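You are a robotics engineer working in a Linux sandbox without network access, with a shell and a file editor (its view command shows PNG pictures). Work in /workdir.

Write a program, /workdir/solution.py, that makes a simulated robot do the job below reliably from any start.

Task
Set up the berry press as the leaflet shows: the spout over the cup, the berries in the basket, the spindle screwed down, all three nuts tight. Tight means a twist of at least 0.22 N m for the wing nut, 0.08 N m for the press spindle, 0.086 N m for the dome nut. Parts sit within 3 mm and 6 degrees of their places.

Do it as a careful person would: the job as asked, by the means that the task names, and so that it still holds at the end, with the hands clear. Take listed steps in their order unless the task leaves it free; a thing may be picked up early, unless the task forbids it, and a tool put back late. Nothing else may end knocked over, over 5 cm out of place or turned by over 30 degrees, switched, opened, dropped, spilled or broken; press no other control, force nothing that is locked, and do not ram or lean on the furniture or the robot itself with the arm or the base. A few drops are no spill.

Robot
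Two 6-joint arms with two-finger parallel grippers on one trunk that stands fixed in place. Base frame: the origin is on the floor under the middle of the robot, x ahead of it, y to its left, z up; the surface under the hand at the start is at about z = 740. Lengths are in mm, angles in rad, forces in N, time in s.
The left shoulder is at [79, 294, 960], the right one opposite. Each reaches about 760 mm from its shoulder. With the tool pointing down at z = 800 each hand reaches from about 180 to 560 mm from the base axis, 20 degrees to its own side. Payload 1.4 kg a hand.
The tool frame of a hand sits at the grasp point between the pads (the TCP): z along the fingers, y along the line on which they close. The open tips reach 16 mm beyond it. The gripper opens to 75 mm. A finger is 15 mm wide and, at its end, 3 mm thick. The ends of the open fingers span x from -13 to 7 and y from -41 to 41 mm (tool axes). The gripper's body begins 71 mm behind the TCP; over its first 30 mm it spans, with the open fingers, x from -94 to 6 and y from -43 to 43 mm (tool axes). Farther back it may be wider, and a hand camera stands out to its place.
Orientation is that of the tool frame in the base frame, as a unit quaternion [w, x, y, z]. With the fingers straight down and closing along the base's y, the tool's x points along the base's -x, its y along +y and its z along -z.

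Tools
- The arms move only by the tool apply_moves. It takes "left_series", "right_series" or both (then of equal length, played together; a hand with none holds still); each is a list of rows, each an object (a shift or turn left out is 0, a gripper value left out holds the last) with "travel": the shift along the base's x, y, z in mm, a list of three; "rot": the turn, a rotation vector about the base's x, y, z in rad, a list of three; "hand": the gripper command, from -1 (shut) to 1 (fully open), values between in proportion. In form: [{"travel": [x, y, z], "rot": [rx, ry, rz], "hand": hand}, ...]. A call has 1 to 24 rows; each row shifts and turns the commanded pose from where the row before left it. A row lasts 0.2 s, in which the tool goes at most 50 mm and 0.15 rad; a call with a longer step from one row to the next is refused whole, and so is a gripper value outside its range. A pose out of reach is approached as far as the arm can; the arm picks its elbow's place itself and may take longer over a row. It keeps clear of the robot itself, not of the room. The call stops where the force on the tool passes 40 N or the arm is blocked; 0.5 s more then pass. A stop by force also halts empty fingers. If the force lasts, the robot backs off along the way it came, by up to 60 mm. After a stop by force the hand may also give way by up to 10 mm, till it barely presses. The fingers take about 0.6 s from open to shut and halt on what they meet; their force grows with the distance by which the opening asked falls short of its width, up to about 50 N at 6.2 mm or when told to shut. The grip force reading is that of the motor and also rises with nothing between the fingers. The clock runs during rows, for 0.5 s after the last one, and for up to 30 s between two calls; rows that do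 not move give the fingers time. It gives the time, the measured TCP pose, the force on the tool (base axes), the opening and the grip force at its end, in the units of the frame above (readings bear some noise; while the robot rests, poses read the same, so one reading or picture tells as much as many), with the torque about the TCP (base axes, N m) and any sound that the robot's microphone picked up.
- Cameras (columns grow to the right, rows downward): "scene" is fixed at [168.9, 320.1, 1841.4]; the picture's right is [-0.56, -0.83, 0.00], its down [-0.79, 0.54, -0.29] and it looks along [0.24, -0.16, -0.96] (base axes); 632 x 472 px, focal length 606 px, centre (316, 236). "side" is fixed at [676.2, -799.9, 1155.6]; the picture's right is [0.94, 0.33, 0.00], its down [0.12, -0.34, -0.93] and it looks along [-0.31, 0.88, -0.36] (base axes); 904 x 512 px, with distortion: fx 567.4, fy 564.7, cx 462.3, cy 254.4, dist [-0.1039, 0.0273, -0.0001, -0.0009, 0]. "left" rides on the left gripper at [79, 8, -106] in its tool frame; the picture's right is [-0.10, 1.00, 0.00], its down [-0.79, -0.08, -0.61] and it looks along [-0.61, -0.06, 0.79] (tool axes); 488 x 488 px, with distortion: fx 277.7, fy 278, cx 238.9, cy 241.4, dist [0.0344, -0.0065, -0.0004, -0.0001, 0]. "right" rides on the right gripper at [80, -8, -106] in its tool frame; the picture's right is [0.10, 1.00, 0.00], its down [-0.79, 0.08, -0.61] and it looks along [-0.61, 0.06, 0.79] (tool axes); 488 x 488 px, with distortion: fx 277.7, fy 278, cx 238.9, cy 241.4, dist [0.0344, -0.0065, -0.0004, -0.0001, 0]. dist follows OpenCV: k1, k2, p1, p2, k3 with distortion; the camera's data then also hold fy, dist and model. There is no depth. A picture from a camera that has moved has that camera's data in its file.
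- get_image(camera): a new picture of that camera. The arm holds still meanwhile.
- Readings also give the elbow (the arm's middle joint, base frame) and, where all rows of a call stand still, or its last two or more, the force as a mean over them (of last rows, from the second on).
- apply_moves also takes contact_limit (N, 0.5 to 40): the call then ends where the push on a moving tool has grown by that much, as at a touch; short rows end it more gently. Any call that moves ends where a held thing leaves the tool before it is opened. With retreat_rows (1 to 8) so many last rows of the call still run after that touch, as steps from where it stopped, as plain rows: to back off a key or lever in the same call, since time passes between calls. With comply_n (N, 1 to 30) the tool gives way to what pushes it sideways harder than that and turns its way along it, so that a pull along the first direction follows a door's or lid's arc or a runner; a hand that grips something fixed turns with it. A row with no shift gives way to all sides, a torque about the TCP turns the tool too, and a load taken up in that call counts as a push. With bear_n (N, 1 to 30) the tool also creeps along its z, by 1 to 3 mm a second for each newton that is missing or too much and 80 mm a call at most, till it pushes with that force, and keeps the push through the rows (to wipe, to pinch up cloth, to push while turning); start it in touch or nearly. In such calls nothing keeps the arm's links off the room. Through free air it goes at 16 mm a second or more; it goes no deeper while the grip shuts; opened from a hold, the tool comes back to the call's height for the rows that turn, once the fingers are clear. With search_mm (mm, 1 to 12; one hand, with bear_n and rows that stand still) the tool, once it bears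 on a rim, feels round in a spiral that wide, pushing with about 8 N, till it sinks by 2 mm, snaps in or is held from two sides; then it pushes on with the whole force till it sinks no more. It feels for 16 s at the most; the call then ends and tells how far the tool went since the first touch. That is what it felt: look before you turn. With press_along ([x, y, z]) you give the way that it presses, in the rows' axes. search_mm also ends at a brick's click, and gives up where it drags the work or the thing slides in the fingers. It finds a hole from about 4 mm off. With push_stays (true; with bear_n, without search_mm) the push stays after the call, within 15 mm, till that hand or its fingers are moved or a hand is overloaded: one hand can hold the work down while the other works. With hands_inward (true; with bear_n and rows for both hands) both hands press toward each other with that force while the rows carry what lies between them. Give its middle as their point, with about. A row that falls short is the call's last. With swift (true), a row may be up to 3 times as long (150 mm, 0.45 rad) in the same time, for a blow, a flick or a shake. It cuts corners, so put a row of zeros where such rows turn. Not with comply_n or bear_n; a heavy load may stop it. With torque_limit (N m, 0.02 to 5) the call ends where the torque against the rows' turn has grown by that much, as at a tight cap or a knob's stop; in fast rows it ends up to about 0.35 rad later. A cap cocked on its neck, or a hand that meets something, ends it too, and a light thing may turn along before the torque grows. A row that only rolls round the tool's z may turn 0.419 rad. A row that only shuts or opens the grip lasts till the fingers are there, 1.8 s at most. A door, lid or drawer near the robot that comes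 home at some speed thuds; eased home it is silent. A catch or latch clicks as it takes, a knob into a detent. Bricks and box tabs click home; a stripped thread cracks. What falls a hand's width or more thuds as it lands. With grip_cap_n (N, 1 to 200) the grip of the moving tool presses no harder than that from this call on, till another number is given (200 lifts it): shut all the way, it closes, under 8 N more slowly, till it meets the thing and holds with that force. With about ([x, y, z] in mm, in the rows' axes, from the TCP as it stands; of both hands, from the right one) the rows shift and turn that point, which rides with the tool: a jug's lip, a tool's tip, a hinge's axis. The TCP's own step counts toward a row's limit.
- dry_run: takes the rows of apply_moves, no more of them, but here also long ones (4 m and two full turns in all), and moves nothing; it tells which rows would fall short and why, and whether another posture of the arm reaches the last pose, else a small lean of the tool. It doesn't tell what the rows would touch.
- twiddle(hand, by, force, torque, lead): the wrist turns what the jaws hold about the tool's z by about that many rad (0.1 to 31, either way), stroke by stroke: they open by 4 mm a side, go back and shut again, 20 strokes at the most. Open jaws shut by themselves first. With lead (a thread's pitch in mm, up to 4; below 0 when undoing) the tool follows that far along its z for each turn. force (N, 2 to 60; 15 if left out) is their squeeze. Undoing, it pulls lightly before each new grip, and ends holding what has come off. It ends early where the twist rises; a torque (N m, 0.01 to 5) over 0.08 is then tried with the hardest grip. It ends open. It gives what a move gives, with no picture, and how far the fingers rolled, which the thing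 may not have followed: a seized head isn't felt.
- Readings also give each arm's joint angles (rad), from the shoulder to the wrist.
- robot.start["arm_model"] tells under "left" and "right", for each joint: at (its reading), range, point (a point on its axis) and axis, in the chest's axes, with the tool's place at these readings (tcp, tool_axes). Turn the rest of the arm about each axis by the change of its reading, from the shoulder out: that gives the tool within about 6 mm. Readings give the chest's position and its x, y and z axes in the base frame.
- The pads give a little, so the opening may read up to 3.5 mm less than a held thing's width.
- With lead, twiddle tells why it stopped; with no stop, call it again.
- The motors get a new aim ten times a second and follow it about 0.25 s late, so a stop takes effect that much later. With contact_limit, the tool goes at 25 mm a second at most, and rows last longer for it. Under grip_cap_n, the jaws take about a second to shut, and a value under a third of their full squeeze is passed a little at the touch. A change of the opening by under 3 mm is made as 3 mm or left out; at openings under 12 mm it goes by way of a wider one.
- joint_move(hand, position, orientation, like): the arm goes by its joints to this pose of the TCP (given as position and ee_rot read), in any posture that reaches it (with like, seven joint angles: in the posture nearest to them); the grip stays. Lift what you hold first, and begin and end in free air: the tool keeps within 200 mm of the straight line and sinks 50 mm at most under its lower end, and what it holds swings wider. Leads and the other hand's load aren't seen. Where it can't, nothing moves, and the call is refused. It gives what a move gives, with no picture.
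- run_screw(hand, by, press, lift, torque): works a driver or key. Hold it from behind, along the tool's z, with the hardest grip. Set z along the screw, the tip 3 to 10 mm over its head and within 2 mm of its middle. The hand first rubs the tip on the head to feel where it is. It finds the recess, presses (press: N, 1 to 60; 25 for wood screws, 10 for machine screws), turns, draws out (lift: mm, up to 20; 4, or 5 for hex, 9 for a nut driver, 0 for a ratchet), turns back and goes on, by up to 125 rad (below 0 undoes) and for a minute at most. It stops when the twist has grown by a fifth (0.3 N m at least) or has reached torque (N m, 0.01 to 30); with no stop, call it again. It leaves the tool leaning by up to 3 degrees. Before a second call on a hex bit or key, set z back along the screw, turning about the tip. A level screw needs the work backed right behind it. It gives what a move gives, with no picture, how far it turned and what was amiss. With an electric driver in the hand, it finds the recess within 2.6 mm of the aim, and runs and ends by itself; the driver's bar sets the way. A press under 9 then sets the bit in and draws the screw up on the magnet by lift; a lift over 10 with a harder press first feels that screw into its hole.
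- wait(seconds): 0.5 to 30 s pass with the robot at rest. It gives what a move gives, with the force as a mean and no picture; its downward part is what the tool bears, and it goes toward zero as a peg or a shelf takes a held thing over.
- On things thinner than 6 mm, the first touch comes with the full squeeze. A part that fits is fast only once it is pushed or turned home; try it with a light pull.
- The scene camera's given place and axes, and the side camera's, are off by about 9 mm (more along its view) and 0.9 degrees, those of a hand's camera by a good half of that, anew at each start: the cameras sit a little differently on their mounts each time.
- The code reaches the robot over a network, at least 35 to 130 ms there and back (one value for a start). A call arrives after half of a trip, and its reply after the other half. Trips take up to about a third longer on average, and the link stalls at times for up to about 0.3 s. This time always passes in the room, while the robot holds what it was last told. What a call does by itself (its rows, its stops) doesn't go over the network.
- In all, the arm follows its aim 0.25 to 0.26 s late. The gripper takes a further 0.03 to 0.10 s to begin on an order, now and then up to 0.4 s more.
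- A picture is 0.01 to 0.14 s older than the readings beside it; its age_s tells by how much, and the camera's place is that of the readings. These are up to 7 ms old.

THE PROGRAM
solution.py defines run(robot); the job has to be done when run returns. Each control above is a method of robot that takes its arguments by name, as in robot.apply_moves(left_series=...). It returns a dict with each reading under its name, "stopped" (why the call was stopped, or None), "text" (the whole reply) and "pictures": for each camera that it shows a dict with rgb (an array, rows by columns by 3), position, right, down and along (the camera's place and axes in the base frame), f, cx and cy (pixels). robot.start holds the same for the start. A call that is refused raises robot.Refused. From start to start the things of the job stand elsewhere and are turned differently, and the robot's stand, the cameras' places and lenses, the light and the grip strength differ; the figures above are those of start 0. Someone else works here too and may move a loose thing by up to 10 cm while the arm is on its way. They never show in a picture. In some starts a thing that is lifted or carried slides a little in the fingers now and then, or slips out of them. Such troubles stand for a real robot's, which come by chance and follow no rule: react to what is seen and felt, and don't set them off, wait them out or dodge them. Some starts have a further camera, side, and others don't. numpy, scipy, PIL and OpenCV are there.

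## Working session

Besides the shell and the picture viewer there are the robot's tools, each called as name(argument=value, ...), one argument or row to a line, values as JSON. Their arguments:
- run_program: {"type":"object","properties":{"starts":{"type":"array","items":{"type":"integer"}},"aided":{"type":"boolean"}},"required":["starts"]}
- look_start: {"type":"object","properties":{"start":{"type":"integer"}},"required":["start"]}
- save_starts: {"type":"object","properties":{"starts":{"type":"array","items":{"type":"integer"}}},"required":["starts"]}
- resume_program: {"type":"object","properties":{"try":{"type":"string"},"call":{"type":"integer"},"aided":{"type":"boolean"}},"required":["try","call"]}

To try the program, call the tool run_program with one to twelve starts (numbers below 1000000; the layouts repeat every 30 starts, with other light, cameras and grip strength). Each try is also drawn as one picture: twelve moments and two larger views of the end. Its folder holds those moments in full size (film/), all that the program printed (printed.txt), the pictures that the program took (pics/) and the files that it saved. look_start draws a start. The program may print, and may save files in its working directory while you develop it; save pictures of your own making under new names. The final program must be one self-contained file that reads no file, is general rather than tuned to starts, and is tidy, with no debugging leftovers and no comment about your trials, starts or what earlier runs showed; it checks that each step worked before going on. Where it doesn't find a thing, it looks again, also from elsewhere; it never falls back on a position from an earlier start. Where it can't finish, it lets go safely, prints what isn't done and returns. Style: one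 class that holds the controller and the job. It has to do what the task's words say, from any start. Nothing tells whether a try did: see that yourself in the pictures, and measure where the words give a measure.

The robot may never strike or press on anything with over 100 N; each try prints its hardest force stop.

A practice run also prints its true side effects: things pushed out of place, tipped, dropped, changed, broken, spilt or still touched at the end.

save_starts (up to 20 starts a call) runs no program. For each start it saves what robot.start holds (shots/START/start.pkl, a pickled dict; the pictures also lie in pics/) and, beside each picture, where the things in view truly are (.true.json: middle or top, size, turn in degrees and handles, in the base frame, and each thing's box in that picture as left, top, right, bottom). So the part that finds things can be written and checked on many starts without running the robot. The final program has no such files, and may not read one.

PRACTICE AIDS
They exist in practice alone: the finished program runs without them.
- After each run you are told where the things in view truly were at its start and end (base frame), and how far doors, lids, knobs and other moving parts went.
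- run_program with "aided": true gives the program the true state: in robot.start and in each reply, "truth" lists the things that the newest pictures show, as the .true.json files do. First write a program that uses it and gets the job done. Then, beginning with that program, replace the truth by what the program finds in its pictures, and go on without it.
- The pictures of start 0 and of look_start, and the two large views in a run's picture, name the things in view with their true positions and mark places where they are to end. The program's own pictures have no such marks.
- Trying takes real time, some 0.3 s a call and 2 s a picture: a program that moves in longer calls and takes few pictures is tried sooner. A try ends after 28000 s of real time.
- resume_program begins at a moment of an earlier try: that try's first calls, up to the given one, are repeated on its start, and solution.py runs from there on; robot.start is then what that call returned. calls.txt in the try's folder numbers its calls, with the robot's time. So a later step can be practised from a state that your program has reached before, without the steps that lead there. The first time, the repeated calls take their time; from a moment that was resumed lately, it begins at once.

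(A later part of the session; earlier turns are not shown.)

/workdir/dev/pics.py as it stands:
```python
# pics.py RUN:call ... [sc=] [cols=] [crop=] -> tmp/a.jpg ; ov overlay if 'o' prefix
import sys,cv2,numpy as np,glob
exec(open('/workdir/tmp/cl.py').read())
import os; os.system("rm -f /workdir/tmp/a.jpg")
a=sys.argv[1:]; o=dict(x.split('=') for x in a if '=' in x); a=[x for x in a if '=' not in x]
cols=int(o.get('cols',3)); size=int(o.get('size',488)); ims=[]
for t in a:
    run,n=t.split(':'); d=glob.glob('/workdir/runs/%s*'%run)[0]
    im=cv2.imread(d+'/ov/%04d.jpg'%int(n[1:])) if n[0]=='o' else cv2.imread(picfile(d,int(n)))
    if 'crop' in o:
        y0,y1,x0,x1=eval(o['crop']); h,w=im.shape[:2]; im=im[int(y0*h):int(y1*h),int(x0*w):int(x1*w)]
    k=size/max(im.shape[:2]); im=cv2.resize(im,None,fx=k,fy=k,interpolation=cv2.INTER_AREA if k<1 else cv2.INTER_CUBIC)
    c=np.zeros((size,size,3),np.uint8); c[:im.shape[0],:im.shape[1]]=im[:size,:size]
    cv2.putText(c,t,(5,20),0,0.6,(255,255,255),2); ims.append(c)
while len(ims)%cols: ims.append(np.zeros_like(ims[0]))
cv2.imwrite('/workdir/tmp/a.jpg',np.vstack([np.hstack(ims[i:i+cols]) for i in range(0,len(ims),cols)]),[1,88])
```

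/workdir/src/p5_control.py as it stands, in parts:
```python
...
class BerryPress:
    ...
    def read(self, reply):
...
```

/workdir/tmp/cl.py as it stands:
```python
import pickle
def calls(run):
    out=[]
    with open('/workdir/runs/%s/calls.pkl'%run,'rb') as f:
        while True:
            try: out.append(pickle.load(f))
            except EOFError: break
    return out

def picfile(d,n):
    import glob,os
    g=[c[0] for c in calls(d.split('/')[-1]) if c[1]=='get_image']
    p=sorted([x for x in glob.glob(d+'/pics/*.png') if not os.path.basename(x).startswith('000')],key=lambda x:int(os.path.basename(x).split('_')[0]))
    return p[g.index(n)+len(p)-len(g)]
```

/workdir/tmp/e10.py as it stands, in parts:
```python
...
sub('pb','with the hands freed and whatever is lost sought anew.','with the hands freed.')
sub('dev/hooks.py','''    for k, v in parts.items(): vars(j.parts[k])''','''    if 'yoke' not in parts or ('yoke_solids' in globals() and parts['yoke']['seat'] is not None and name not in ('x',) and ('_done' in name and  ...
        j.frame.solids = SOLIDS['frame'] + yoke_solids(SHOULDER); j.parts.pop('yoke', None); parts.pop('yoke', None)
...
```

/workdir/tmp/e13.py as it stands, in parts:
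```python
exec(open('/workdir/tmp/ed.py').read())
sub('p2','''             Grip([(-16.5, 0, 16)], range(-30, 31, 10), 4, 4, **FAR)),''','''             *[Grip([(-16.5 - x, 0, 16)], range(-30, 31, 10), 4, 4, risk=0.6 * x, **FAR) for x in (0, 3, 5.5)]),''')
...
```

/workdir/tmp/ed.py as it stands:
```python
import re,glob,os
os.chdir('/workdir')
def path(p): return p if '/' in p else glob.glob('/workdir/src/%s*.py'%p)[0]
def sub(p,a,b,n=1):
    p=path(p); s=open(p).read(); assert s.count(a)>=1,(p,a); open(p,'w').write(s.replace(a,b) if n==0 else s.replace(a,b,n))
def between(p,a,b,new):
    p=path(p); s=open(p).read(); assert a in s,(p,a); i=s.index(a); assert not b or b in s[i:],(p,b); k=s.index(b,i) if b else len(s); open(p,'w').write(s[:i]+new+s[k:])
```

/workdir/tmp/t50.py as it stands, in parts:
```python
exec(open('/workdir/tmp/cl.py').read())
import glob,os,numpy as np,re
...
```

run_program(
  starts=[84,85,86,87,88,89,91,95,97,99,100,101],
  aided=true,
)

```text
start 84: the program ran to its end; ended at 513 s after 252 calls; force stops 0; side effects: none; picture: runs/048_start84/film.png
truly, at the start (base frame, mm): berry press frame middle [559.0, 107.0, 830.0], turned -177.0 degrees; enamel juice cup middle [458.0, 275.0, 757.0], turned -135.0 degrees; spouted juice pan middle [600.0, 317.0, 750.0], turned -149.0 degrees; grooved drain disc middle [381.0, 320.0, 745.0], turned 87.0 degrees; perforated press basket middle [618.0, 569.0, 774.0], turned -107.0 degrees; muslin berry parcel middle [411.0, 452.0, 761.0], turned -96.0 degrees; pressing plate middle [351.0, 36.0, 756.0], turned 177.0 degrees; press yoke middle [685.0, -325.0, 750.0], turned 115.0 degrees; cross handle middle [425.0, -173.0, 745.0], turned 163.0 degrees; wing nut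 middle [357.0, 153.0, 750.0], turned -31.0 degrees; wing nut middle [386.0, -277.0, 750.0], turned 170.0 degrees; press spindle middle [417.0, -49.0, 751.0], turned 92.0 degrees; dome nut middle [427.0, -340.0, 750.0], turned -55.0 degrees; spindle holder middle [545.0, -110.0, 753.0], turned -90.0 degrees
truly, at the end (base frame, mm): berry press frame middle [442.0, 278.0, 830.0], turned 114.0 degrees; enamel juice cup middle [496.0, 300.0, 769.0], turned 43.0 degrees; spouted juice pan middle [426.0, 270.0, 802.0], turned 115.0 degrees; grooved drain disc middle [412.0, 262.0, 801.0], turned -22.0 degrees; perforated press basket middle [412.0, 262.0, 830.0], turned 79.0 degrees; muslin berry parcel middle [411.0, 265.0, 827.0], turned 120.0 degrees; pressing plate middle [411.0, 262.0, 864.0], turned 124.0 degrees; press yoke middle [411.0, 264.0, 902.0], turned 114.0 degrees; cross handle middle [425.0, -173.0, 745.0], turned 163.0 degrees; wing nut middle [357.0, 153.0, 750.0], turned -31.0 degrees; wing nut middle [386.0, -277.0, 750.0], turned 170.0 degrees; press spindle middle [417.0, -49.0, 751.0], turned 92.0 degrees; dome nut middle [427.0, -340.0, 750.0], turned -55.0 degrees; leaflet middle [812.0, 361.0, 873.0], turned -92.0 degrees; spindle holder middle [545.0, -110.0, 753.0], turned -90.0 degrees

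start 85: the program ran to its end; ended at 574 s after 273 calls; force stops 0; side effects: none; picture: runs/048_start85/film.png
truly, at the start (base frame, mm): berry press frame middle [576.0, 84.0, 830.0], turned 155.0 degrees; enamel juice cup middle [273.0, 316.0, 757.0], turned -144.0 degrees; spouted juice pan middle [382.0, 469.0, 750.0], turned 15.0 degrees; grooved drain disc middle [262.0, 458.0, 745.0], turned -108.0 degrees; perforated press basket middle [461.0, 322.0, 774.0], turned -138.0 degrees; muslin berry parcel middle [430.0, 591.0, 761.0], turned -91.0 degrees; pressing plate middle [277.0, -230.0, 756.0], turned -20.0 degrees; press yoke middle [526.0, -187.0, 750.0], turned -9.0 degrees; cross handle middle [359.0, 160.0, 745.0], turned 131.0 degrees; wing nut middle [375.0, -83.0, 750.0], turned 127.0 degrees; wing nut middle [233.0, 229.0, 750.0], turned -100.0 degrees; press spindle middle [202.0, 124.0, 751.0], turned -172.0 degrees; dome nut middle [246.0, -8.0, 750.0], turned 12.0 degrees; spindle holder middle [395.0, 40.0, 753.0], turned -90.0 degrees
truly, at the end (base frame, mm): berry press frame middle [412.0, 228.0, 830.0], turned 123.0 degrees; enamel juice cup middle [463.0, 260.0, 769.0], turned 142.0 degrees; spouted juice pan middle [397.0, 218.0, 802.0], turned 120.0 degrees; grooved drain disc middle [382.0, 210.0, 801.0], turned -78.0 degrees; perforated press basket middle [382.0, 210.0, 830.0], turned 158.0 degrees; muslin berry parcel middle [382.0, 211.0, 827.0], turned -135.0 degrees; pressing plate middle [382.0, 210.0, 864.0], turned 44.0 degrees; press yoke middle [384.0, 209.0, 902.0], turned -57.0 degrees; cross handle middle [256.0, -108.0, 745.0], turned 61.0 degrees; wing nut middle [375.0, -83.0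, 750.0], turned 127.0 degrees; wing nut middle [233.0, 229.0, 750.0], turned -100.0 degrees; press spindle middle [202.0, 124.0, 751.0], turned -172.0 degrees; dome nut middle [246.0, -8.0, 750.0], turned 12.0 degrees; spindle holder middle [395.0, 40.0, 753.0], turned -90.0 degrees; leaflet middle [660.0, 466.0, 873.0], turned -91.0 degrees

start 86: the program ran to its end; ended at 717 s after 382 calls; force stops 0; side effects: none; picture: runs/048_start86/film.png
truly, at the start (base frame, mm): berry press frame middle [547.0, 159.0, 830.0], turned 91.0 degrees; enamel juice cup middle [302.0, 78.0, 757.0], turned -133.0 degrees; spouted juice pan middle [575.0, 572.0, 750.0], turned 168.0 degrees; grooved drain disc middle [381.0, 420.0, 745.0], turned -55.0 degrees; perforated press basket middle [489.0, 354.0, 774.0], turned 162.0 degrees; muslin berry parcel middle [444.0, 553.0, 761.0], turned -102.0 degrees; pressing plate middle [319.0, -79.0, 756.0], turned -100.0 degrees; press yoke middle [373.0, 70.0, 750.0], turned 89.0 degrees; cross handle middle [591.0, -126.0, 745.0], turned 7.0 degrees; wing nut middle [306.0, -147.0, 750.0], turned -111.0 degrees; wing nut middle [415.0, -123.0, 750.0], turned 33.0 degrees; press spindle middle [653.0, -216.0, 751.0], turned -43.0 degrees; dome nut middle [306.0, -16.0, 750.0], turned -19.0 degrees; spindle holder middle [495.0, -60.0, 753.0], turned -90.0 degrees
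truly, at the end (base frame, mm): berry press frame middle [473.0, 269.0, 830.0], turned 103.0 degrees; enamel juice cup middle [530.0, 283.0, 769.0], turned 59.0 degrees; spouted juice pan middle [455.0, 265.0, 802.0], turned 102.0 degrees; grooved drain disc middle [438.0, 262.0, 801.0], turned -78.0 degrees; perforated press basket middle [437.0, 262.0, 830.0], turned 88.0 degrees; muslin berry parcel middle [436.0, 263.0, 827.0], turned -134.0 degrees; pressing plate middle [437.0, 262.0, 864.0], turned -11.0 degrees; press yoke middle [440.0, 261.0, 902.0], turned 103.0 degrees; cross handle middle [591.0, -126.0, 745.0], turned 7.0 degrees; wing nut middle [306.0, -147.0, 750.0], turned -111.0 degrees; wing nut middle [415.0, -123.0, 750.0], turned 33.0 degrees; press spindle middle [653.0, -216.0, 751.0], turned -43.0 degrees; dome nut middle [306.0, -16.0, 750.0], turned -19.0 degrees; leaflet middle [766.0, 403.0, 873.0], turned -87.0 degrees; spindle holder middle [495.0, -60.0, 753.0], turned -90.0 degrees

start 87: the program ran to its end; ended at 367 s after 183 calls; force stops 0; side effects: none; picture: runs/048_start87/film.png
truly, at the start (base frame, mm): berry press frame middle [388.0, 57.0, 830.0], turned -2.0 degrees; enamel juice cup middle [490.0, 563.0, 757.0], turned 15.0 degrees; spouted juice pan middle [454.0, 273.0, 750.0], turned -130.0 degrees; grooved drain disc middle [327.0, 515.0, 745.0], turned -152.0 degrees; perforated press basket middle [442.0, 409.0, 774.0], turned 70.0 degrees; muslin berry parcel middle [303.0, 332.0, 761.0], turned -108.0 degrees; pressing plate middle [404.0, -325.0, 756.0], turned -12.0 degrees; press yoke middle [612.0, -40.0, 750.0], turned 69.0 degrees; cross handle middle [314.0, -204.0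, 745.0], turned 103.0 degrees; wing nut middle [232.0, 85.0, 750.0], turned 80.0 degrees; wing nut middle [223.0, 9.0, 750.0], turned 113.0 degrees; press spindle middle [274.0, -304.0, 751.0], turned -138.0 degrees; dome nut middle [498.0, -92.0, 750.0], turned -29.0 degrees; spindle holder middle [395.0, -110.0, 753.0], turned -90.0 degrees; leaflet middle [663.0, 314.0, 873.0], turned -90.0 degrees
truly, at the end (base frame, mm): berry press frame middle [387.0, 77.0, 830.0], turned 8.0 degrees; enamel juice cup middle [394.0, 19.0, 769.0], turned -97.0 degrees; spouted juice pan middle [384.0, 95.0, 802.0], turned 9.0 degrees; grooved drain disc middle [382.0, 111.0, 801.0], turned 100.0 degrees; perforated press basket middle [381.0, 110.0, 830.0], turned 64.0 degrees; muslin berry parcel middle [378.0, 111.0, 827.0], turned 172.0 degrees; pressing plate middle [380.0, 110.0, 864.0], turned 58.0 degrees; press yoke middle [383.0, 111.0, 902.0], turned 8.0 degrees; cross handle middle [314.0, -204.0, 745.0], turned 103.0 degrees; wing nut middle [232.0, 85.0, 750.0], turned 80.0 degrees; wing nut middle [223.0, 9.0, 750.0], turned 113.0 degrees; press spindle middle [274.0, -304.0, 751.0], turned -138.0 degrees; dome nut middle [498.0, -92.0, 750.0], turned -29.0 degrees; spindle holder middle [395.0, -110.0, 753.0], turned -90.0 degrees; leaflet middle [663.0, 314.0, 873.0], turned -90.0 degrees

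start 88: the program ran to its end; ended at 373 s after 175 calls; force stops 0; side effects: none; picture: runs/048_start88/film.png
truly, at the start (base frame, mm): berry press frame middle [407.0, 27.0, 830.0], turned -72.0 degrees; enamel juice cup middle [235.0, 81.0, 757.0], turned -130.0 degrees; spouted juice pan middle [423.0, 237.0, 750.0], turned -78.0 degrees; grooved drain disc middle [518.0, 463.0, 745.0], turned -115.0 degrees; perforated press basket middle [274.0, 387.0, 774.0], turned 15.0 degrees; muslin berry parcel middle [380.0, 394.0, 761.0], turned -55.0 degrees; pressing plate middle [361.0, -286.0, 756.0], turned 172.0 degrees; press yoke middle [583.0, -175.0, 750.0], turned 164.0 degrees; cross handle middle [609.0, -298.0, 745.0], turned 126.0 degrees; wing nut middle [616.0, -15.0, 750.0], turned 49.0 degrees; wing nut middle [471.0, -394.0, 750.0], turned -13.0 degrees; press spindle middle [354.0, -389.0, 751.0], turned -103.0 degrees; dome nut middle [287.0, -358.0, 750.0], turned 76.0 degrees; spindle holder middle [445.0, -160.0, 753.0], turned -90.0 degrees; leaflet middle [675.0, 307.0, 873.0], turned -90.0 degrees
truly, at the end (base frame, mm): berry press frame middle [366.0, 18.0, 830.0], turned -96.0 degrees; enamel juice cup middle [308.0, 25.0, 769.0], turned 121.0 degrees; spouted juice pan middle [383.0, 16.0, 802.0], turned -97.0 degrees; grooved drain disc middle [398.0, 14.0, 801.0], turned -153.0 degrees; perforated press basket middle [398.0, 14.0, 830.0], turned -142.0 degrees; muslin berry parcel middle [395.0, 16.0, 827.0], turned -137.0 degrees; pressing plate middle [398.0, 13.0, 864.0], turned -165.0 degrees; press yoke middle [399.0, 15.0, 902.0], turned -96.0 degrees; cross handle middle [609.0, -298.0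, 745.0], turned 126.0 degrees; wing nut middle [616.0, -15.0, 750.0], turned 49.0 degrees; wing nut middle [471.0, -394.0, 750.0], turned -13.0 degrees; press spindle middle [354.0, -389.0, 751.0], turned -103.0 degrees; dome nut middle [287.0, -358.0, 750.0], turned 76.0 degrees; spindle holder middle [445.0, -160.0, 753.0], turned -90.0 degrees; leaflet middle [675.0, 307.0, 873.0], turned -90.0 degrees

start 89: the program ran to its end; ended at 651 s after 345 calls; force stops 0; side effects: none; picture: runs/048_start89/film.png
truly, at the start (base frame, mm): berry press frame middle [574.0, -6.0, 830.0], turned -99.0 degrees; enamel juice cup middle [591.0, 438.0, 757.0], turned 113.0 degrees; spouted juice pan middle [590.0, 205.0, 750.0], turned 14.0 degrees; grooved drain disc middle [442.0, 376.0, 745.0], turned 157.0 degrees; perforated press basket middle [688.0, 339.0, 774.0], turned 171.0 degrees; muslin berry parcel middle [535.0, 342.0, 761.0], turned -58.0 degrees; pressing plate middle [511.0, -431.0, 756.0], turned 132.0 degrees; press yoke middle [680.0, -281.0, 750.0], turned 84.0 degrees; cross handle middle [411.0, -248.0, 745.0], turned -141.0 degrees; wing nut middle [406.0, -76.0, 750.0], turned 22.0 degrees; wing nut middle [514.0, -228.0, 750.0], turned -178.0 degrees; press spindle middle [727.0, 107.0, 751.0], turned 133.0 degrees; dome nut middle [522.0, -316.0, 750.0], turned -140.0 degrees; spindle holder middle [595.0, -210.0, 753.0], turned -90.0 degrees
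truly, at the end (base frame, mm): berry press frame middle [418.0, 191.0, 830.0], turned -103.0 degrees; enamel juice cup middle [361.0, 202.0, 769.0], turned 85.0 degrees; spouted juice pan middle [435.0, 187.0, 802.0], turned -102.0 degrees; grooved drain disc middle [452.0, 184.0, 801.0], turned 132.0 degrees; perforated press basket middle [452.0, 184.0, 830.0], turned 163.0 degrees; muslin berry parcel middle [452.0, 186.0, 827.0], turned -69.0 degrees; pressing plate middle [453.0, 185.0, 864.0], turned -162.0 degrees; press yoke middle [451.0, 183.0, 902.0], turned -103.0 degrees; cross handle middle [411.0, -248.0, 745.0], turned -141.0 degrees; wing nut middle [406.0, -76.0, 750.0], turned 22.0 degrees; wing nut middle [514.0, -228.0, 750.0], turned -178.0 degrees; press spindle middle [727.0, 107.0, 751.0], turned 133.0 degrees; dome nut middle [522.0, -316.0, 750.0], turned -140.0 degrees; leaflet middle [879.0, 220.0, 873.0], turned -90.0 degrees

start 91: the program ran to its end; ended at 643 s after 320 calls; force stops 0; side effects: none; picture: runs/048_start91/film.png
truly, at the start (base frame, mm): berry press frame middle [388.0, 328.0, 830.0], turned -34.0 degrees; enamel juice cup middle [431.0, 530.0, 757.0], turned 21.0 degrees; spouted juice pan middle [210.0, 476.0, 750.0], turned -176.0 degrees; grooved drain disc middle [8.0, 528.0, 745.0], turned 61.0 degrees; perforated press basket middle [193.0, 705.0, 774.0], turned 21.0 degrees; muslin berry parcel middle [120.0, 571.0, 761.0], turned -9.0 degrees; pressing plate middle [346.0, 101.0, 756.0], turned -149.0 degrees; press yoke middle [684.0, 191.0, 750.0], turned -32.0 degrees; cross handle middle [599.0, 143.0, 745.0], turned -49.0 degrees; wing nut middle [787.0, 359.0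, 750.0], turned 35.0 degrees; wing nut middle [477.0, 37.0, 750.0], turned -112.0 degrees; press spindle middle [630.0, 503.0, 751.0], turned 114.0 degrees; dome nut middle [616.0, -67.0, 750.0], turned -160.0 degrees; spindle holder middle [534.0, 237.0, 753.0], turned -45.0 degrees
truly, at the end (base frame, mm): berry press frame middle [388.0, 328.0, 830.0], turned -34.0 degrees; enamel juice cup middle [354.0, 278.0, 769.0], turned 31.0 degrees; spouted juice pan middle [397.0, 342.0, 802.0], turned -37.0 degrees; perforated press basket middle [406.0, 355.0, 830.0], turned -90.0 degrees; muslin berry parcel middle [404.0, 352.0, 827.0], turned -84.0 degrees; pressing plate middle [406.0, 354.0, 864.0], turned -108.0 degrees; press yoke middle [408.0, 356.0, 902.0], turned -35.0 degrees; cross handle middle [599.0, 143.0, 745.0], turned -49.0 degrees; wing nut middle [787.0, 359.0, 750.0], turned 35.0 degrees; wing nut middle [477.0, 37.0, 750.0], turned -112.0 degrees; press spindle middle [630.0, 503.0, 751.0], turned 114.0 degrees; dome nut middle [616.0, -67.0, 750.0], turned -160.0 degrees; spindle holder middle [534.0, 237.0, 753.0], turned -45.0 degrees; leaflet middle [430.0, 742.0, 873.0], turned -45.0 degrees

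start 95: the program ran to its end; ended at 455 s after 230 calls; force stops 0; side effects: none; picture: runs/048_start95/film.png
truly, at the start (base frame, mm): berry press frame middle [396.0, 73.0, 830.0], turned 22.0 degrees; enamel juice cup middle [252.0, 350.0, 757.0], turned -45.0 degrees; spouted juice pan middle [386.0, 298.0, 750.0], turned -99.0 degrees; grooved drain disc middle [209.0, 75.0, 745.0], turned -50.0 degrees; perforated press basket middle [449.0, 420.0, 774.0], turned 164.0 degrees; muslin berry parcel middle [398.0, 511.0, 761.0], turned -61.0 degrees; pressing plate middle [218.0, -265.0, 756.0], turned -132.0 degrees; press yoke middle [642.0, -202.0, 750.0], turned 20.0 degrees; cross handle middle [284.0, -158.0, 745.0], turned 113.0 degrees; wing nut middle [616.0, -68.0, 750.0], turned 72.0 degrees; wing nut middle [301.0, -400.0, 750.0], turned 69.0 degrees; press spindle middle [208.0, -16.0, 751.0], turned 133.0 degrees; dome nut middle [381.0, -276.0, 750.0], turned 105.0 degrees; spindle holder middle [395.0, -110.0, 753.0], turned -90.0 degrees; leaflet middle [675.0, 336.0, 873.0], turned -90.0 degrees
truly, at the end (base frame, mm): berry press frame middle [377.0, 92.0, 830.0], turned 12.0 degrees; enamel juice cup middle [392.0, 34.0, 769.0], turned 160.0 degrees; spouted juice pan middle [374.0, 109.0, 802.0], turned 12.0 degrees; grooved drain disc middle [371.0, 124.0, 801.0], turned -128.0 degrees; perforated press basket middle [372.0, 124.0, 830.0], turned 163.0 degrees; muslin berry parcel middle [370.0, 125.0, 827.0], turned -124.0 degrees; pressing plate middle [371.0, 124.0, 864.0], turned 150.0 degrees; press yoke middle [371.0, 126.0, 902.0], turned 12.0 degrees; cross handle middle [284.0, -158.0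, 745.0], turned 113.0 degrees; wing nut middle [616.0, -68.0, 750.0], turned 72.0 degrees; wing nut middle [301.0, -400.0, 750.0], turned 69.0 degrees; press spindle middle [208.0, -16.0, 751.0], turned 133.0 degrees; dome nut middle [381.0, -276.0, 750.0], turned 105.0 degrees; spindle holder middle [395.0, -110.0, 753.0], turned -90.0 degrees; leaflet middle [675.0, 336.0, 873.0], turned -90.0 degrees

start 97: the program ran to its end; ended at 697 s after 360 calls; force stops 0; side effects: none; picture: runs/048_start97/film.png
truly, at the start (base frame, mm): berry press frame middle [472.0, 69.0, 830.0], turned 31.0 degrees; enamel juice cup middle [309.0, 309.0, 757.0], turned 147.0 degrees; spouted juice pan middle [433.0, 310.0, 750.0], turned 11.0 degrees; grooved drain disc middle [367.0, 475.0, 745.0], turned 99.0 degrees; perforated press basket middle [507.0, 547.0, 774.0], turned -111.0 degrees; muslin berry parcel middle [451.0, 437.0, 761.0], turned -104.0 degrees; pressing plate middle [346.0, -134.0, 756.0], turned -158.0 degrees; press yoke middle [665.0, -239.0, 750.0], turned 175.0 degrees; cross handle middle [435.0, -439.0, 745.0], turned 77.0 degrees; wing nut middle [296.0, 103.0, 750.0], turned 156.0 degrees; wing nut middle [336.0, -295.0, 750.0], turned 86.0 degrees; press spindle middle [715.0, -57.0, 751.0], turned 52.0 degrees; dome nut middle [238.0, -348.0, 750.0], turned -20.0 degrees; spindle holder middle [445.0, -110.0, 753.0], turned -90.0 degrees
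truly, at the end (base frame, mm): berry press frame middle [439.0, 100.0, 830.0], turned 57.0 degrees; enamel juice cup middle [488.0, 66.0, 769.0], turned 103.0 degrees; spouted juice pan middle [425.0, 110.0, 802.0], turned 57.0 degrees; grooved drain disc middle [411.0, 119.0, 801.0], turned 51.0 degrees; perforated press basket middle [411.0, 118.0, 830.0], turned -85.0 degrees; muslin berry parcel middle [409.0, 120.0, 827.0], turned -122.0 degrees; pressing plate middle [411.0, 118.0, 864.0], turned -100.0 degrees; press yoke middle [412.0, 118.0, 902.0], turned -123.0 degrees; cross handle middle [435.0, -439.0, 745.0], turned 77.0 degrees; wing nut middle [296.0, 103.0, 750.0], turned 156.0 degrees; wing nut middle [336.0, -295.0, 750.0], turned 86.0 degrees; press spindle middle [715.0, -57.0, 751.0], turned 52.0 degrees; dome nut middle [238.0, -348.0, 750.0], turned -20.0 degrees; spindle holder middle [445.0, -110.0, 753.0], turned -90.0 degrees; leaflet middle [724.0, 301.0, 873.0], turned -89.0 degrees

start 99: the program ran to its end; ended at 457 s after 219 calls; force stops 0; side effects: none; picture: runs/048_start99/film.png
truly, at the start (base frame, mm): berry press frame middle [485.0, 87.0, 830.0], turned 174.0 degrees; enamel juice cup middle [349.0, 381.0, 757.0], turned -53.0 degrees; spouted juice pan middle [499.0, 321.0, 750.0], turned 27.0 degrees; grooved drain disc middle [315.0, 181.0, 745.0], turned -18.0 degrees; perforated press basket middle [347.0, 484.0, 774.0], turned -12.0 degrees; muslin berry parcel middle [505.0, 504.0, 761.0], turned -88.0 degrees; pressing plate middle [717.0, -59.0, 756.0], turned -99.0 degrees; press yoke middle [588.0, -315.0, 750.0], turned 59.0 degrees; cross handle middle [460.0, -289.0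, 745.0], turned -5.0 degrees; wing nut middle [350.0, -60.0, 750.0], turned -79.0 degrees; wing nut middle [354.0, -251.0, 750.0], turned 165.0 degrees; press spindle middle [400.0, -99.0, 751.0], turned 159.0 degrees; dome nut middle [350.0, -169.0, 750.0], turned -107.0 degrees; spindle holder middle [495.0, -110.0, 753.0], turned -90.0 degrees
truly, at the end (base frame, mm): berry press frame middle [400.0, 179.0, 830.0], turned 124.0 degrees; enamel juice cup middle [450.0, 210.0, 769.0], turned 160.0 degrees; spouted juice pan middle [384.0, 168.0, 802.0], turned 124.0 degrees; grooved drain disc middle [371.0, 159.0, 801.0], turned -121.0 degrees; perforated press basket middle [371.0, 158.0, 830.0], turned -101.0 degrees; muslin berry parcel middle [373.0, 161.0, 827.0], turned 153.0 degrees; pressing plate middle [370.0, 158.0, 864.0], turned -108.0 degrees; press yoke middle [371.0, 159.0, 902.0], turned -57.0 degrees; cross handle middle [460.0, -289.0, 745.0], turned -5.0 degrees; wing nut middle [350.0, -60.0, 750.0], turned -79.0 degrees; wing nut middle [354.0, -251.0, 750.0], turned 165.0 degrees; press spindle middle [400.0, -99.0, 751.0], turned 159.0 degrees; dome nut middle [350.0, -169.0, 750.0], turned -107.0 degrees; spindle holder middle [495.0, -110.0, 753.0], turned -90.0 degrees; leaflet middle [735.0, 215.0, 873.0], turned -92.0 degrees

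start 100: the program ran to its end; ended at 640 s after 305 calls; force stops 0; side effects: none; picture: runs/048_start100/film.png
truly, at the start (base frame, mm): berry press frame middle [644.0, -134.0, 830.0], turned 24.0 degrees; enamel juice cup middle [254.0, 367.0, 757.0], turned -26.0 degrees; spouted juice pan middle [422.0, 198.0, 750.0], turned -72.0 degrees; grooved drain disc middle [275.0, 199.0, 745.0], turned 22.0 degrees; perforated press basket middle [477.0, 416.0, 774.0], turned 72.0 degrees; muslin berry parcel middle [396.0, 388.0, 761.0], turned -103.0 degrees; pressing plate middle [329.0, 46.0, 756.0], turned -161.0 degrees; press yoke middle [442.0, -395.0, 750.0], turned -173.0 degrees; cross handle middle [449.0, -242.0, 745.0], turned 173.0 degrees; wing nut middle [315.0, -255.0, 750.0], turned -130.0 degrees; wing nut middle [271.0, -318.0, 750.0], turned 97.0 degrees; press spindle middle [423.0, -16.0, 751.0], turned 66.0 degrees; dome nut middle [273.0, -129.0, 750.0], turned 167.0 degrees; spindle holder middle [445.0, -110.0, 753.0], turned -90.0 degrees
truly, at the end (base frame, mm): berry press frame middle [475.0, -310.0, 830.0], turned 68.0 degrees; enamel juice cup middle [522.0, -332.0, 772.0], turned 159.0 degrees; spouted juice pan middle [457.0, -304.0, 802.0], turned 68.0 degrees; grooved drain disc middle [442.0, -298.0, 801.0], turned -59.0 degrees; perforated press basket middle [442.0, -299.0, 830.0], turned 5.0 degrees; muslin berry parcel middle [440.0, -298.0, 827.0], turned 136.0 degrees; pressing plate middle [442.0, -299.0, 864.0], turned 151.0 degrees; press yoke middle [443.0, -296.0, 902.0], turned -112.0 degrees; cross handle middle [286.0, -44.0, 745.0], turned -152.0 degrees; wing nut middle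 [315.0, -255.0, 750.0], turned -130.0 degrees; wing nut middle [271.0, -318.0, 750.0], turned 97.0 degrees; press spindle middle [423.0, -16.0, 751.0], turned 66.0 degrees; dome nut middle [273.0, -129.0, 750.0], turned 167.0 degrees; spindle holder middle [445.0, -110.0, 753.0], turned -90.0 degrees

start 101: the program ran to its end; ended at 526 s after 249 calls; force stops 0; side effects: none; picture: runs/048_start101/film.png
truly, at the start (base frame, mm): berry press frame middle [502.0, -55.0, 830.0], turned -91.0 degrees; enamel juice cup middle [341.0, 160.0, 757.0], turned -144.0 degrees; spouted juice pan middle [511.0, 223.0, 750.0], turned 153.0 degrees; grooved drain disc middle [332.0, 30.0, 745.0], turned -132.0 degrees; perforated press basket middle [561.0, 380.0, 774.0], turned -38.0 degrees; muslin berry parcel middle [413.0, 377.0, 761.0], turned -64.0 degrees; pressing plate middle [652.0, -345.0, 756.0], turned 131.0 degrees; press yoke middle [708.0, -124.0, 750.0], turned -38.0 degrees; cross handle middle [400.0, -273.0, 745.0], turned -3.0 degrees; wing nut middle [302.0, -157.0, 750.0], turned -87.0 degrees; wing nut middle [359.0, -459.0, 750.0], turned -145.0 degrees; press spindle middle [344.0, -76.0, 751.0], turned 143.0 degrees; dome nut middle [472.0, -383.0, 750.0], turned 87.0 degrees; spindle holder middle [495.0, -210.0, 753.0], turned -90.0 degrees
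truly, at the end (base frame, mm): berry press frame middle [357.0, 158.0, 830.0], turned -44.0 degrees; enamel juice cup middle [317.0, 115.0, 769.0], turned -65.0 degrees; spouted juice pan middle [370.0, 171.0, 802.0], turned -47.0 degrees; grooved drain disc middle [382.0, 181.0, 801.0], turned -117.0 degrees; perforated press basket middle [383.0, 181.0, 830.0], turned -23.0 degrees; muslin berry parcel middle [380.0, 181.0, 827.0], turned -34.0 degrees; pressing plate middle [383.0, 180.0, 864.0], turned -153.0 degrees; press yoke middle [381.0, 182.0, 902.0], turned -44.0 degrees; cross handle middle [400.0, -273.0, 745.0], turned -3.0 degrees; wing nut middle [302.0, -157.0, 750.0], turned -87.0 degrees; wing nut middle [359.0, -459.0, 750.0], turned -145.0 degrees; press spindle middle [344.0, -76.0, 751.0], turned 143.0 degrees; dome nut middle [472.0, -383.0, 750.0], turned 87.0 degrees
```

```bash
cd /workdir; tail -22 runs/048_start87/out.txt | cut -c1-200; for d in runs/048_start*; do echo $d $(grep -c Trouble $d/out.txt) $(grep -A30 CRASH $d/out.txt | grep Error); done; grep -H Trouble runs/048_start*/out.txt | cut -c1-220
```

```text
   see 0183 frame share 0.64 chi 0.1 [-1.97  1.79  1.05  0.23 -0.25  0.56] 
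   see 0183 yoke share 0.74 chi 0.0 [ 1.54 -0.08 -0.22 -0.05  0.07 -0.41] ERR [ 0.83 -0.43  0.58] tilt 0
   SEAT yoke [ 1.5  -0.37 -0.22  0.09  0.   -0.77]
CRASH Traceback (most recent call last):
  File "solution.py", line 2374, in run
    j.work()
    ~~~~~~^^
  File "solution.py", line 2267, in work
    dbg("DONE", to_do[0], self)
    ~~~^^^^^^^^^^^^^^^^^^^^^^^^
  File "solution.py", line 2362, in dbg
    if a and a[0] == 'DONE': save_state(a[2], a[1] + '_done'); print('cpu %.0f' % time.process_time())
                             ~~~~~~~~~~^^^^^^^^^^^^^^^^^^^^^^
  File "solution.py", line 2344, in save_state
    with open('ck/%s.pkl' % name, 'wb') as f: P(f).dump((d, [dict(vars(a)) for a in j.arms], parts, extra, j.robot.n))
                                              ~~~~~~~~~^^^^^^^^^^^^^^^^^^^^^^^^^^^^^^^^^^^^^^^^^^^^^^^^^^^^^^^^^^^^^^^
  File "solution.py", line 2342, in persistent_id
    def persistent_id(s, o): return o.name if isinstance(o, (Arm, Part)) else [(p.name, p.grips.index(o)) for p in j.parts.values() if o in p.grips][0] if isinstance(o, Grip) else None
                                                                              ~~~~~~~~~~~~~~~~~~~~~~~~~~~~~~~~~~~~~~~~~~~~~~~~~~~~~~~~~~~~~~~~~~~~~~^^^
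IndexError: list index out of range

END t 367.3 cpu 77.065638455 calls 183
runs/048_start100 1 IndexError: list index out of range
runs/048_start101 1 IndexError: list index out of range
runs/048_start84 1 IndexError: list index out of range
runs/048_start85 1 IndexError: list index out of range
runs/048_start86 3 IndexError: list index out of range
runs/048_start87 0 IndexError: list index out of range
runs/048_start88 0 IndexError: list index out of range
runs/048_start89 1 IndexError: list index out of range
runs/048_start91 2 IndexError: list index out of range
runs/048_start95 2 IndexError: list index out of range
runs/048_start97 2 IndexError: list index out of range
runs/048_start99 0 IndexError: list index out of range
runs/048_start100/out.txt:Trouble: the disc is not where it was
runs/048_start101/out.txt:Trouble: the berries is not where it was
runs/048_start84/out.txt:Trouble: the cup is not where it was
runs/048_start85/out.txt:Trouble: the left arm was stopped: out of reach
runs/048_start86/out.txt:Trouble: the cup does not go in
runs/048_start86/out.txt:Trouble: the cup is not seen in its place
runs/048_start86/out.txt:Trouble: the cup does not go in
runs/048_start89/out.txt:Trouble: the left arm was stopped: stopped in row 3 (left hand): the held thing left the tool; the commanded pose is now the measured one
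runs/048_start91/out.txt:Trouble: the berries is not where it was
runs/048_start91/out.txt:Trouble: the yoke does not go in
runs/048_start95/out.txt:Trouble: the disc is not where it was
runs/048_start95/out.txt:Trouble: the disc is not where it was
runs/048_start97/out.txt:Trouble: the cup does not go in
runs/048_start97/out.txt:Trouble: the cup does not go in
```

```bash
cd /workdir && python3 - <<'E'
exec(open('/workdir/tmp/ed.py').read())
sub('dev/hooks.py',"if o in p.grips][0] if isinstance(o, Grip)","if o in p.grips or p.name == 'dome'][0] if isinstance(o, Grip)")
sub('dev/hooks.py',"[(p.name, p.grips.index(o)) for p","[(p.name, p.grips.index(o) if o in p.grips else 0) for p")
E
awk '/PLAN cup/{f=1} f{print} /CHECKPOINT cup_done/{exit}' runs/048_start100/out.txt | cut -c1-150 | tail -32; cat > tmp/t57.py <<'E'
exec(open('/workdir/tmp/cl.py').read())
import sys,numpy as np
r=sys.argv[1]; name=sys.argv[2]; F=None; last=None
for n,k,kw,rep in calls(r):
    T=rep.get('truth') or []
    for t in T:
        if t['name']=='berry press frame': F=t
    for t in T:
        if name in t['name'] and F:
            a=np.radians(F['yaw']); d=np.array(t['centre'])-F['centre']; v=(round(d[0]*np.cos(a)+d[1]*np.sin(a)),round(-d[0]*np.sin(a)+d[1]*np.cos(a)-34),t['centre'][2],t['tilt'])
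            if last is None or np.abs(np.subtract(v,last)).max()>1.5: print(n,v,'abs',t['centre'],t['yaw']); last=v
E
python3 tmp/t57.py 048_start100 cup | tail -12; grep CHECK runs/048_start100/out.txt
```

```text
   see 0107 cup share 0.72 chi 2.2 [ 0.53  0.17  1.47  0.15 -0.05  0.07] 
   land [ 0.18  0.06 -0.08]
   at grasp [-0.18 -0.06  0.08 -0.05  0.05 -0.  ]
   gap 45.8 [ 0.02  0.05  0.08 -0.05  0.05 -0.  ] [ 0.  -0.1  0. ]
   see 0113 cup share 0.59 chi 0.0 [ 0.04  0.58  0.13  0.6  -0.49 -0.  ] ERR [-10.85  -4.69   1.89] tilt 1
   see 0113 cup share 0.58 chi 0.0 [ 0.76 -0.08 -0.82  0.69 -0.49 -0.  ] ERR [-10.97  -4.53   2.14] tilt 1
   put [-0.35  0.11 -1.    0.11  0.07 -0.03] [ 0.1 -0.8  4.2]
PLAN cup right last lean 15 15 [-0.05  0.92  1.3   0.72  1.7   0.33] 246.8
   pinpoint [(6.4, array([4.23, 4.24, 0.  ])), (2.0, array([7.01, 9.03, 0.  ]))]
   see 0120 cup share 0.39 chi 0.6 [ 1.39  4.15  0.85  0.13 -0.04  0.04] 
   land [1.16 0.91 0.92]
   at grasp [-1.16 -0.91 -0.92 -0.12  0.09 -0.06]
   gap 44.0 [-1.48 -0.52 -0.52 -0.12  0.09 -0.06] [ 1.2  1.3 -0.2]
   see 0127 frame share 0.69 chi 2.2 [-1.54 -0.98 -0.97 -0.18  0.37  0.01] 
   see 0128 frame share 0.67 chi 1.6 [-1.44 -0.61 -0.76 -0.17  0.33  0.02] 
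   see 0128 cup share 0.44 chi 0.0 [ 0.25  0.35  2.27  0.39 -0.25 -0.  ] ERR [ 4.88  1.09 -2.97] tilt 1
   see 0128 cup share 0.54 chi 0.0 [-1.31  0.66  1.28  0.63 -0.71 -0.  ] ERR [0.23 2.45 3.45] tilt 1
   line up [-1.11  0.71 -2.96 -0.5   0.84  0.31]
   work in 0 0 [-1.05 -0.2   0.5 ] [ 0.28 -0.71 -0.81  0.18 -0.31  0.08] entry 3.5 [4.1 1.  0.8]
   see 0131 frame share 0.72 chi 0.8 [-1.14 -0.13 -0.44 -0.1   0.26  0.05] 
   see 0131 cup share 0.42 chi 0.0 [ 2.37 -0.99  1.65  0.04  0.72  0.  ] ERR [ 8.34 -0.46 -5.12] tilt 3
   see 0131 cup share 0.54 chi 0.0 [-0.82 -0.16  0.87 -0.36 -0.31 -0.  ] ERR [-1.2   2.71  3.52] tilt 3
   seen [ 2.65 -2.31 -1.57 -0.24  0.7   0.06]
   work in 0 0 [ 0.   -0.15 -1.17] [-0.36 -1.19 -1.79  0.37  0.36 -0.42] entry 3.5 [1.  0.5 1.5]
   see 0136 frame share 0.72 chi 0.9 [-0.86 -0.13 -0.42 -0.16  0.23  0.06] 
   see 0136 cup share 0.38 chi 0.0 [ 2.26 -0.66  1.83 -0.03  0.41 -0.  ] ERR [ 9.03  0.05 -5.18] tilt 4
   see 0136 cup share 0.50 chi 0.0 [ 0.07 -0.2   0.13 -0.57 -1.32 -0.  ] ERR [0.31 2.96 2.55] tilt 4
   seen [-0.74 -0.9  -1.68  0.36  0.05 -0.45]
   see 0139 frame share 0.68 chi 0.7 [-0.97  0.33 -0.07 -0.08  0.19  0.1 ] 
   see 0139 cup share 0.43 chi 0.0 [ 0.08  0.56 -0.52  0.1  -0.05  0.  ] ERR [ 7.86  1.45 -3.99] tilt 8
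   SEAT cup [  0.55   0.12  -0.52   0.11   0.   119.59]
CHECKPOINT cup_done call 139 t 292.9
110 (545, 425, 780.0, 0) abs [254.0, 367.0, 780.0] -26.0
111 (316, 317, 775.0, 1) abs [268.0, 114.0, 775.0] -101.0
114 (314, 316, 757.0, 0) abs [268.0, 112.0, 757.0] -101.0
123 (313, 318, 777.0, 0) abs [266.0, 112.0, 777.0] -102.0
124 (-2, -90, 794.0, 1) abs [526.0, -333.0, 794.0] 163.0
125 (-2, -91, 789.0, 1) abs [527.0, -333.0, 789.0] 163.0
129 (-4, -88, 772.0, 0) abs [524.0, -334.0, 772.0] 162.0
130 (-3, -88, 772.0, 3) abs [524.0, -333.0, 772.0] 160.0
132 (-3, -87, 784.0, 4) abs [523.0, -333.0, 784.0] 160.0
134 (-2, -85, 772.0, 3) abs [521.0, -331.0, 772.0] 160.0
135 (-4, -84, 772.0, 4) abs [520.0, -332.0, 772.0] 159.0
137 (-3, -86, 772.0, 8) abs [522.0, -332.0, 772.0] 159.0
CHECKPOINT survey call 34 t 105.5
CHECKPOINT cup_done call 139 t 292.9
CHECKPOINT pan_done call 171 t 361.5
CHECKPOINT disc_done call 209 t 448.4
CHECKPOINT basket_done call 240 t 510.8
CHECKPOINT berries_done call 269 t 571.1
CHECKPOINT plate_done call 288 t 609.1
```

```bash
cd /workdir && python3 dev/pics.py 048_start100:o128 048_start100:o139 048_start100:139 size=560 cols=3 "crop=(0.1,0.65,0.22,0.77)"
```

```text
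(no output)
```

View /workdir/tmp/a.jpg

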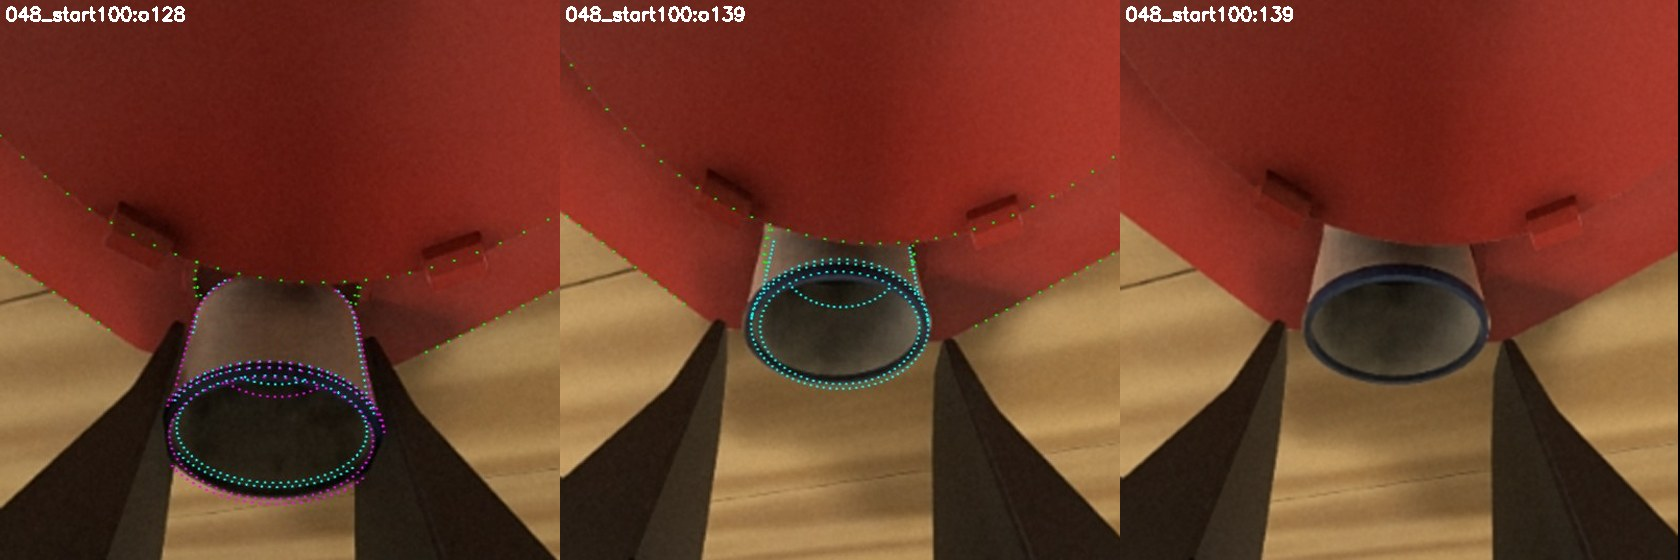

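```bash
cd /workdir && for s in 86 97; do echo == $s; awk '/PLAN cup/{f=1} f{print} /CHECKPOINT cup_done/{exit}' runs/048_start$s/out.txt | grep -v " frame share\|land\|at grasp" | cut -c1-132 | head -24; python3 tmp/t57.py 048_start$s cup | head -12 | cut -c1-40 | tr '\n' ' '; done
```

```text
== 86
PLAN cup left last lean 25 25 [0.28 1.08 1.   0.61 1.69 0.26] 116.5
   pinpoint [(1.9, array([-0.38, -1.  ,  0.  ])), (-0.4, array([-0.37, -0.92,  0.  ]))]
   see 0037 cup share 0.52 chi 1.1 [ 0.59 -0.98  1.11 -0.21 -0.07 -0.33] 
   gap 44.4 [-1.36  0.52 -0.69  0.04  0.26  0.2 ] [-0.4  0.4 -0.2]
   see 0044 cup share 0.48 chi 0.0 [ 0.3   0.07  2.01  0.29 -0.05  0.  ] ERR [1.99 0.73 0.87] tilt 0
   see 0044 cup share 0.56 chi 0.0 [ 0.04  0.31  0.43  0.26 -0.19  0.  ] ERR [-1.9   0.94  2.89] tilt 0
   line up [-1.17  1.51 -1.8  -0.19  0.32 -0.07]
   sink 0.1082416370518331 [-4.7  1.   3.6]
   work in 0 0 [ 1.02 -0.52  1.4 ] [ 1.91 -2.4   0.11 -0.08  0.15  0.25] entry 3.5 [-4.7  1.   3.6]
   see 0049 cup share 0.47 chi 0.0 [ 2.22  0.09  2.12  0.18 -0.42 -0.  ] ERR [ 2.72 -0.74  0.59] tilt 0
   see 0049 cup share 0.35 chi 0.0 [ 0.01  0.05 -0.05 -0.35 -0.32 -0.  ] ERR [  1.47  -0.63 -13.29] tilt 0
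   seen [ 3.88 -0.98  1.    0.04 -0.3   0.35]
   work in 0 0 [ 3.15 -0.2   4.07] [ 3.65 -1.18  3.96  0.11 -0.77  0.02] entry 3.5 [-2.6  2.   2.4]
   see 0054 cup share 0.41 chi 0.0 [ 1.59  0.06  1.65 -0.16 -0.63 -0.  ] ERR [ 4.08 -0.77 -1.25] tilt 5
   see 0054 cup share 0.52 chi 0.0 [-0.01  0.05 -0.12  1.05 -0.01 -0.  ] ERR [ 8.39 -1.08  2.01] tilt 5
   seen [ 4.16 -0.94  1.11 -0.21 -1.    0.02]
   work in 2.5 0 [ 4.16 -0.36  3.73] [ 3.66 -1.24  3.75  0.04 -0.27 -0.05] entry 3.5 [ 5.2 -1.1  5.1]
   see 0059 cup share 0.41 chi 0.0 [ 2.49  0.2   1.82 -0.35  0.06 -0.  ] ERR [ 4.37 -0.94 -0.88] tilt 6
   see 0059 cup share 0.50 chi 0.0 [ 0.03  0.04  0.01  0.73  0.07 -0.  ] ERR [ 7.63 -1.36  2.38] tilt 6
   seen [ 5.62 -1.11  1.62 -0.12  0.42 -0.06]
   work in -2.5 0 [-0.73  0.38  3.58] [-1.03  0.49  2.81  0.48 -0.27 -0.06] entry 3.5 [ 2.5 -0.9  4.7]
   see 0064 cup share 0.41 chi 0.0 [ 1.64  0.32  1.51 -0.53 -0.39  0.  ] ERR [ 4.78 -0.09 -2.72] tilt 10
   see 0064 cup share 0.65 chi 0.0 [ 0.26 -0.14  0.16 -0.62  1.39  0.  ] ERR [ 9.71 -0.49 -1.08] tilt 10
   SLID [ 3.47 -0.12  3.4  -0.67 10.39  0.03]
1 (-77, 212, 757.0, 0) abs [302.0, 78.0, 40 (-78, 213, 780.0, 0) abs [301.0, 77.0 41 (-3, -92, 785.0, 0) abs [605.0, 157.0 45 (-1, -92, 769.0, 0) abs [605.0, 159.0 48 (-1, -94, 769.0, 0) abs [607.0, 159.0 50 (0, -92, 773.0, 1) abs [605.0, 160.0, 51 (0, -92, 775.0, 1) abs [605.0, 160.0, 52 (-1, -93, 770.0, 2) abs [606.0, 159.0 53 (-1, -93, 771.0, 5) abs [606.0, 159.0 55 (0, -90, 774.0, 6) abs [603.0, 160.0, 56 (0, -91, 776.0, 6) abs [604.0, 160.0, 57 (-1, -94, 771.0, 6) abs [607.0, 159.0 == 97
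PLAN cup left last lean 15 15 [ 0.57  1.1   0.93  0.85  1.51 -0.24] 129.7
   pinpoint [(6.0, array([-0.16, -2.51,  0.  ])), (3.9, array([ 0.09, -2.47,  0.  ]))]
   see 0042 cup share 0.65 chi 0.5 [0.66 0.26 0.44 0.07 0.03 0.09] 
   gap 44.8 [-0.55  1.22 -0.3  -0.27 -0.13  0.06] [-0.2  0.6 -0.1]
   see 0049 cup share 0.55 chi 0.0 [ 0.8  -0.49 -0.36  0.72  0.44 -0.  ] ERR [-0.23 -1.34 -0.28] tilt 0
   see 0049 cup share 0.51 chi 0.0 [-0.27  0.59 -0.05  0.28  0.47 -0.  ] ERR [-0.96 -0.44  1.38] tilt 0
   line up [-1.93  1.8  -1.7  -0.77 -0.11 -0.01]
   sink 0.6146039483803634 [ 0.9 -0.1  6. ]
   work in 0 0 [ 1.69 -0.68  0.61] [ 0.48 -2.57  0.61 -0.09  0.34 -0.34] entry 3.5 [ 0.9 -0.1  6. ]
   see 0054 cup share 0.45 chi 0.0 [ 0.16 -0.75  0.83  0.72  0.41 -0.  ] ERR [-0.28 -1.88  0.59] tilt 2
   see 0054 cup share 0.50 chi 0.0 [-0.    0.26 -0.54 -0.41  0.31 -0.  ] ERR [-1.32  0.3   1.62] tilt 2
   seen [-0.17 -3.24  2.05 -0.18  0.29 -0.35]
   work in 0 0 [ 0.65 -0.58  3.4 ] [-0.06 -1.47  3.4  -0.22 -0.06 -0.21] entry 3.5 [-1.3  0.6  4.7]
   see 0059 cup share 0.46 chi 0.0 [ 0.11 -0.65  0.91  0.86  0.35 -0.  ] ERR [-0.02 -2.16  0.63] tilt 1
   see 0059 cup share 0.51 chi 0.0 [-0.13  0.33 -0.46 -0.39  0.29  0.  ] ERR [-1.14  0.02  1.65] tilt 1
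   seen [-0.05 -2.59  2.07 -0.06 -0.1  -0.28]
   work in 2.5 0 [ 2.56 -1.74  3.68] [ 1.57 -2.55  3.69  0.2   0.32  0.11] entry 3.5 [-0.5  0.   3.5]
   see 0064 cup share 0.45 chi 0.0 [ 0.11 -0.63  0.91  0.67  0.35 -0.  ] ERR [-0.2  -1.45  0.76] tilt 2
   see 0064 cup share 0.50 chi 0.0 [ 0.02  0.28 -0.52 -0.43  0.24  0.  ] ERR [-1.18  0.61  1.72] tilt 2
   seen [ 1.78 -2.91  2.21 -0.05  0.34  0.09]
   work in -2.5 0 [0.53 0.32 4.61] [-0.87 -1.48  3.61 -0.23 -0.72 -0.12] entry 3.5 [-4.8  2.3  2.5]
   see 0069 cup share 0.48 chi 0.0 [ 0.88 -0.12  0.72 -0.02  0.43 -0.  ] ERR [ 1.96 -1.81  0.94] tilt 3
   see 0069 cup share 0.53 chi 0.0 [-0.    0.15  0.06 -0.63  0.42 -0.  ] ERR [-0.98  0.62  2.55] tilt 3
   seen [ 0.83 -1.11  2.33 -1.02 -0.7  -0.11]
1 (-16, 256, 757.0, 0) abs [309.0, 309.0 45 (-17, 256, 780.0, 0) abs [308.0, 309. 46 (1, -94, 786.0, 0) abs [504.0, 18.0,  50 (-1, -94, 770.0, 2) abs [502.0, 17.0, 55 (-2, -91, 772.0, 2) abs [500.0, 19.0, 57 (-1, -93, 770.0, 1) abs [502.0, 18.0, 60 (-3, -91, 772.0, 2) abs [499.0, 19.0, 62 (1, -95, 770.0, 2) abs [504.0, 17.0,  65 (-1, -93, 777.0, 3) abs [502.0, 18.0, 67 (0, -91, 771.0, 4) abs [501.0, 20.0,  70 (-2, -90, 774.0, 4) abs [499.0, 20.0, 72 (2, -93, 771.0, 5) abs [504.0, 19.0,  
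```

```bash
cd /workdir && python3 dev/pics.py 048_start86:44 048_start97:49 048_start100:113 048_start86:o44 048_start97:o49 048_start100:o113 size=560 cols=3 "crop=(0.3,0.68,0.31,0.69)"
```

```text
(no output)
```

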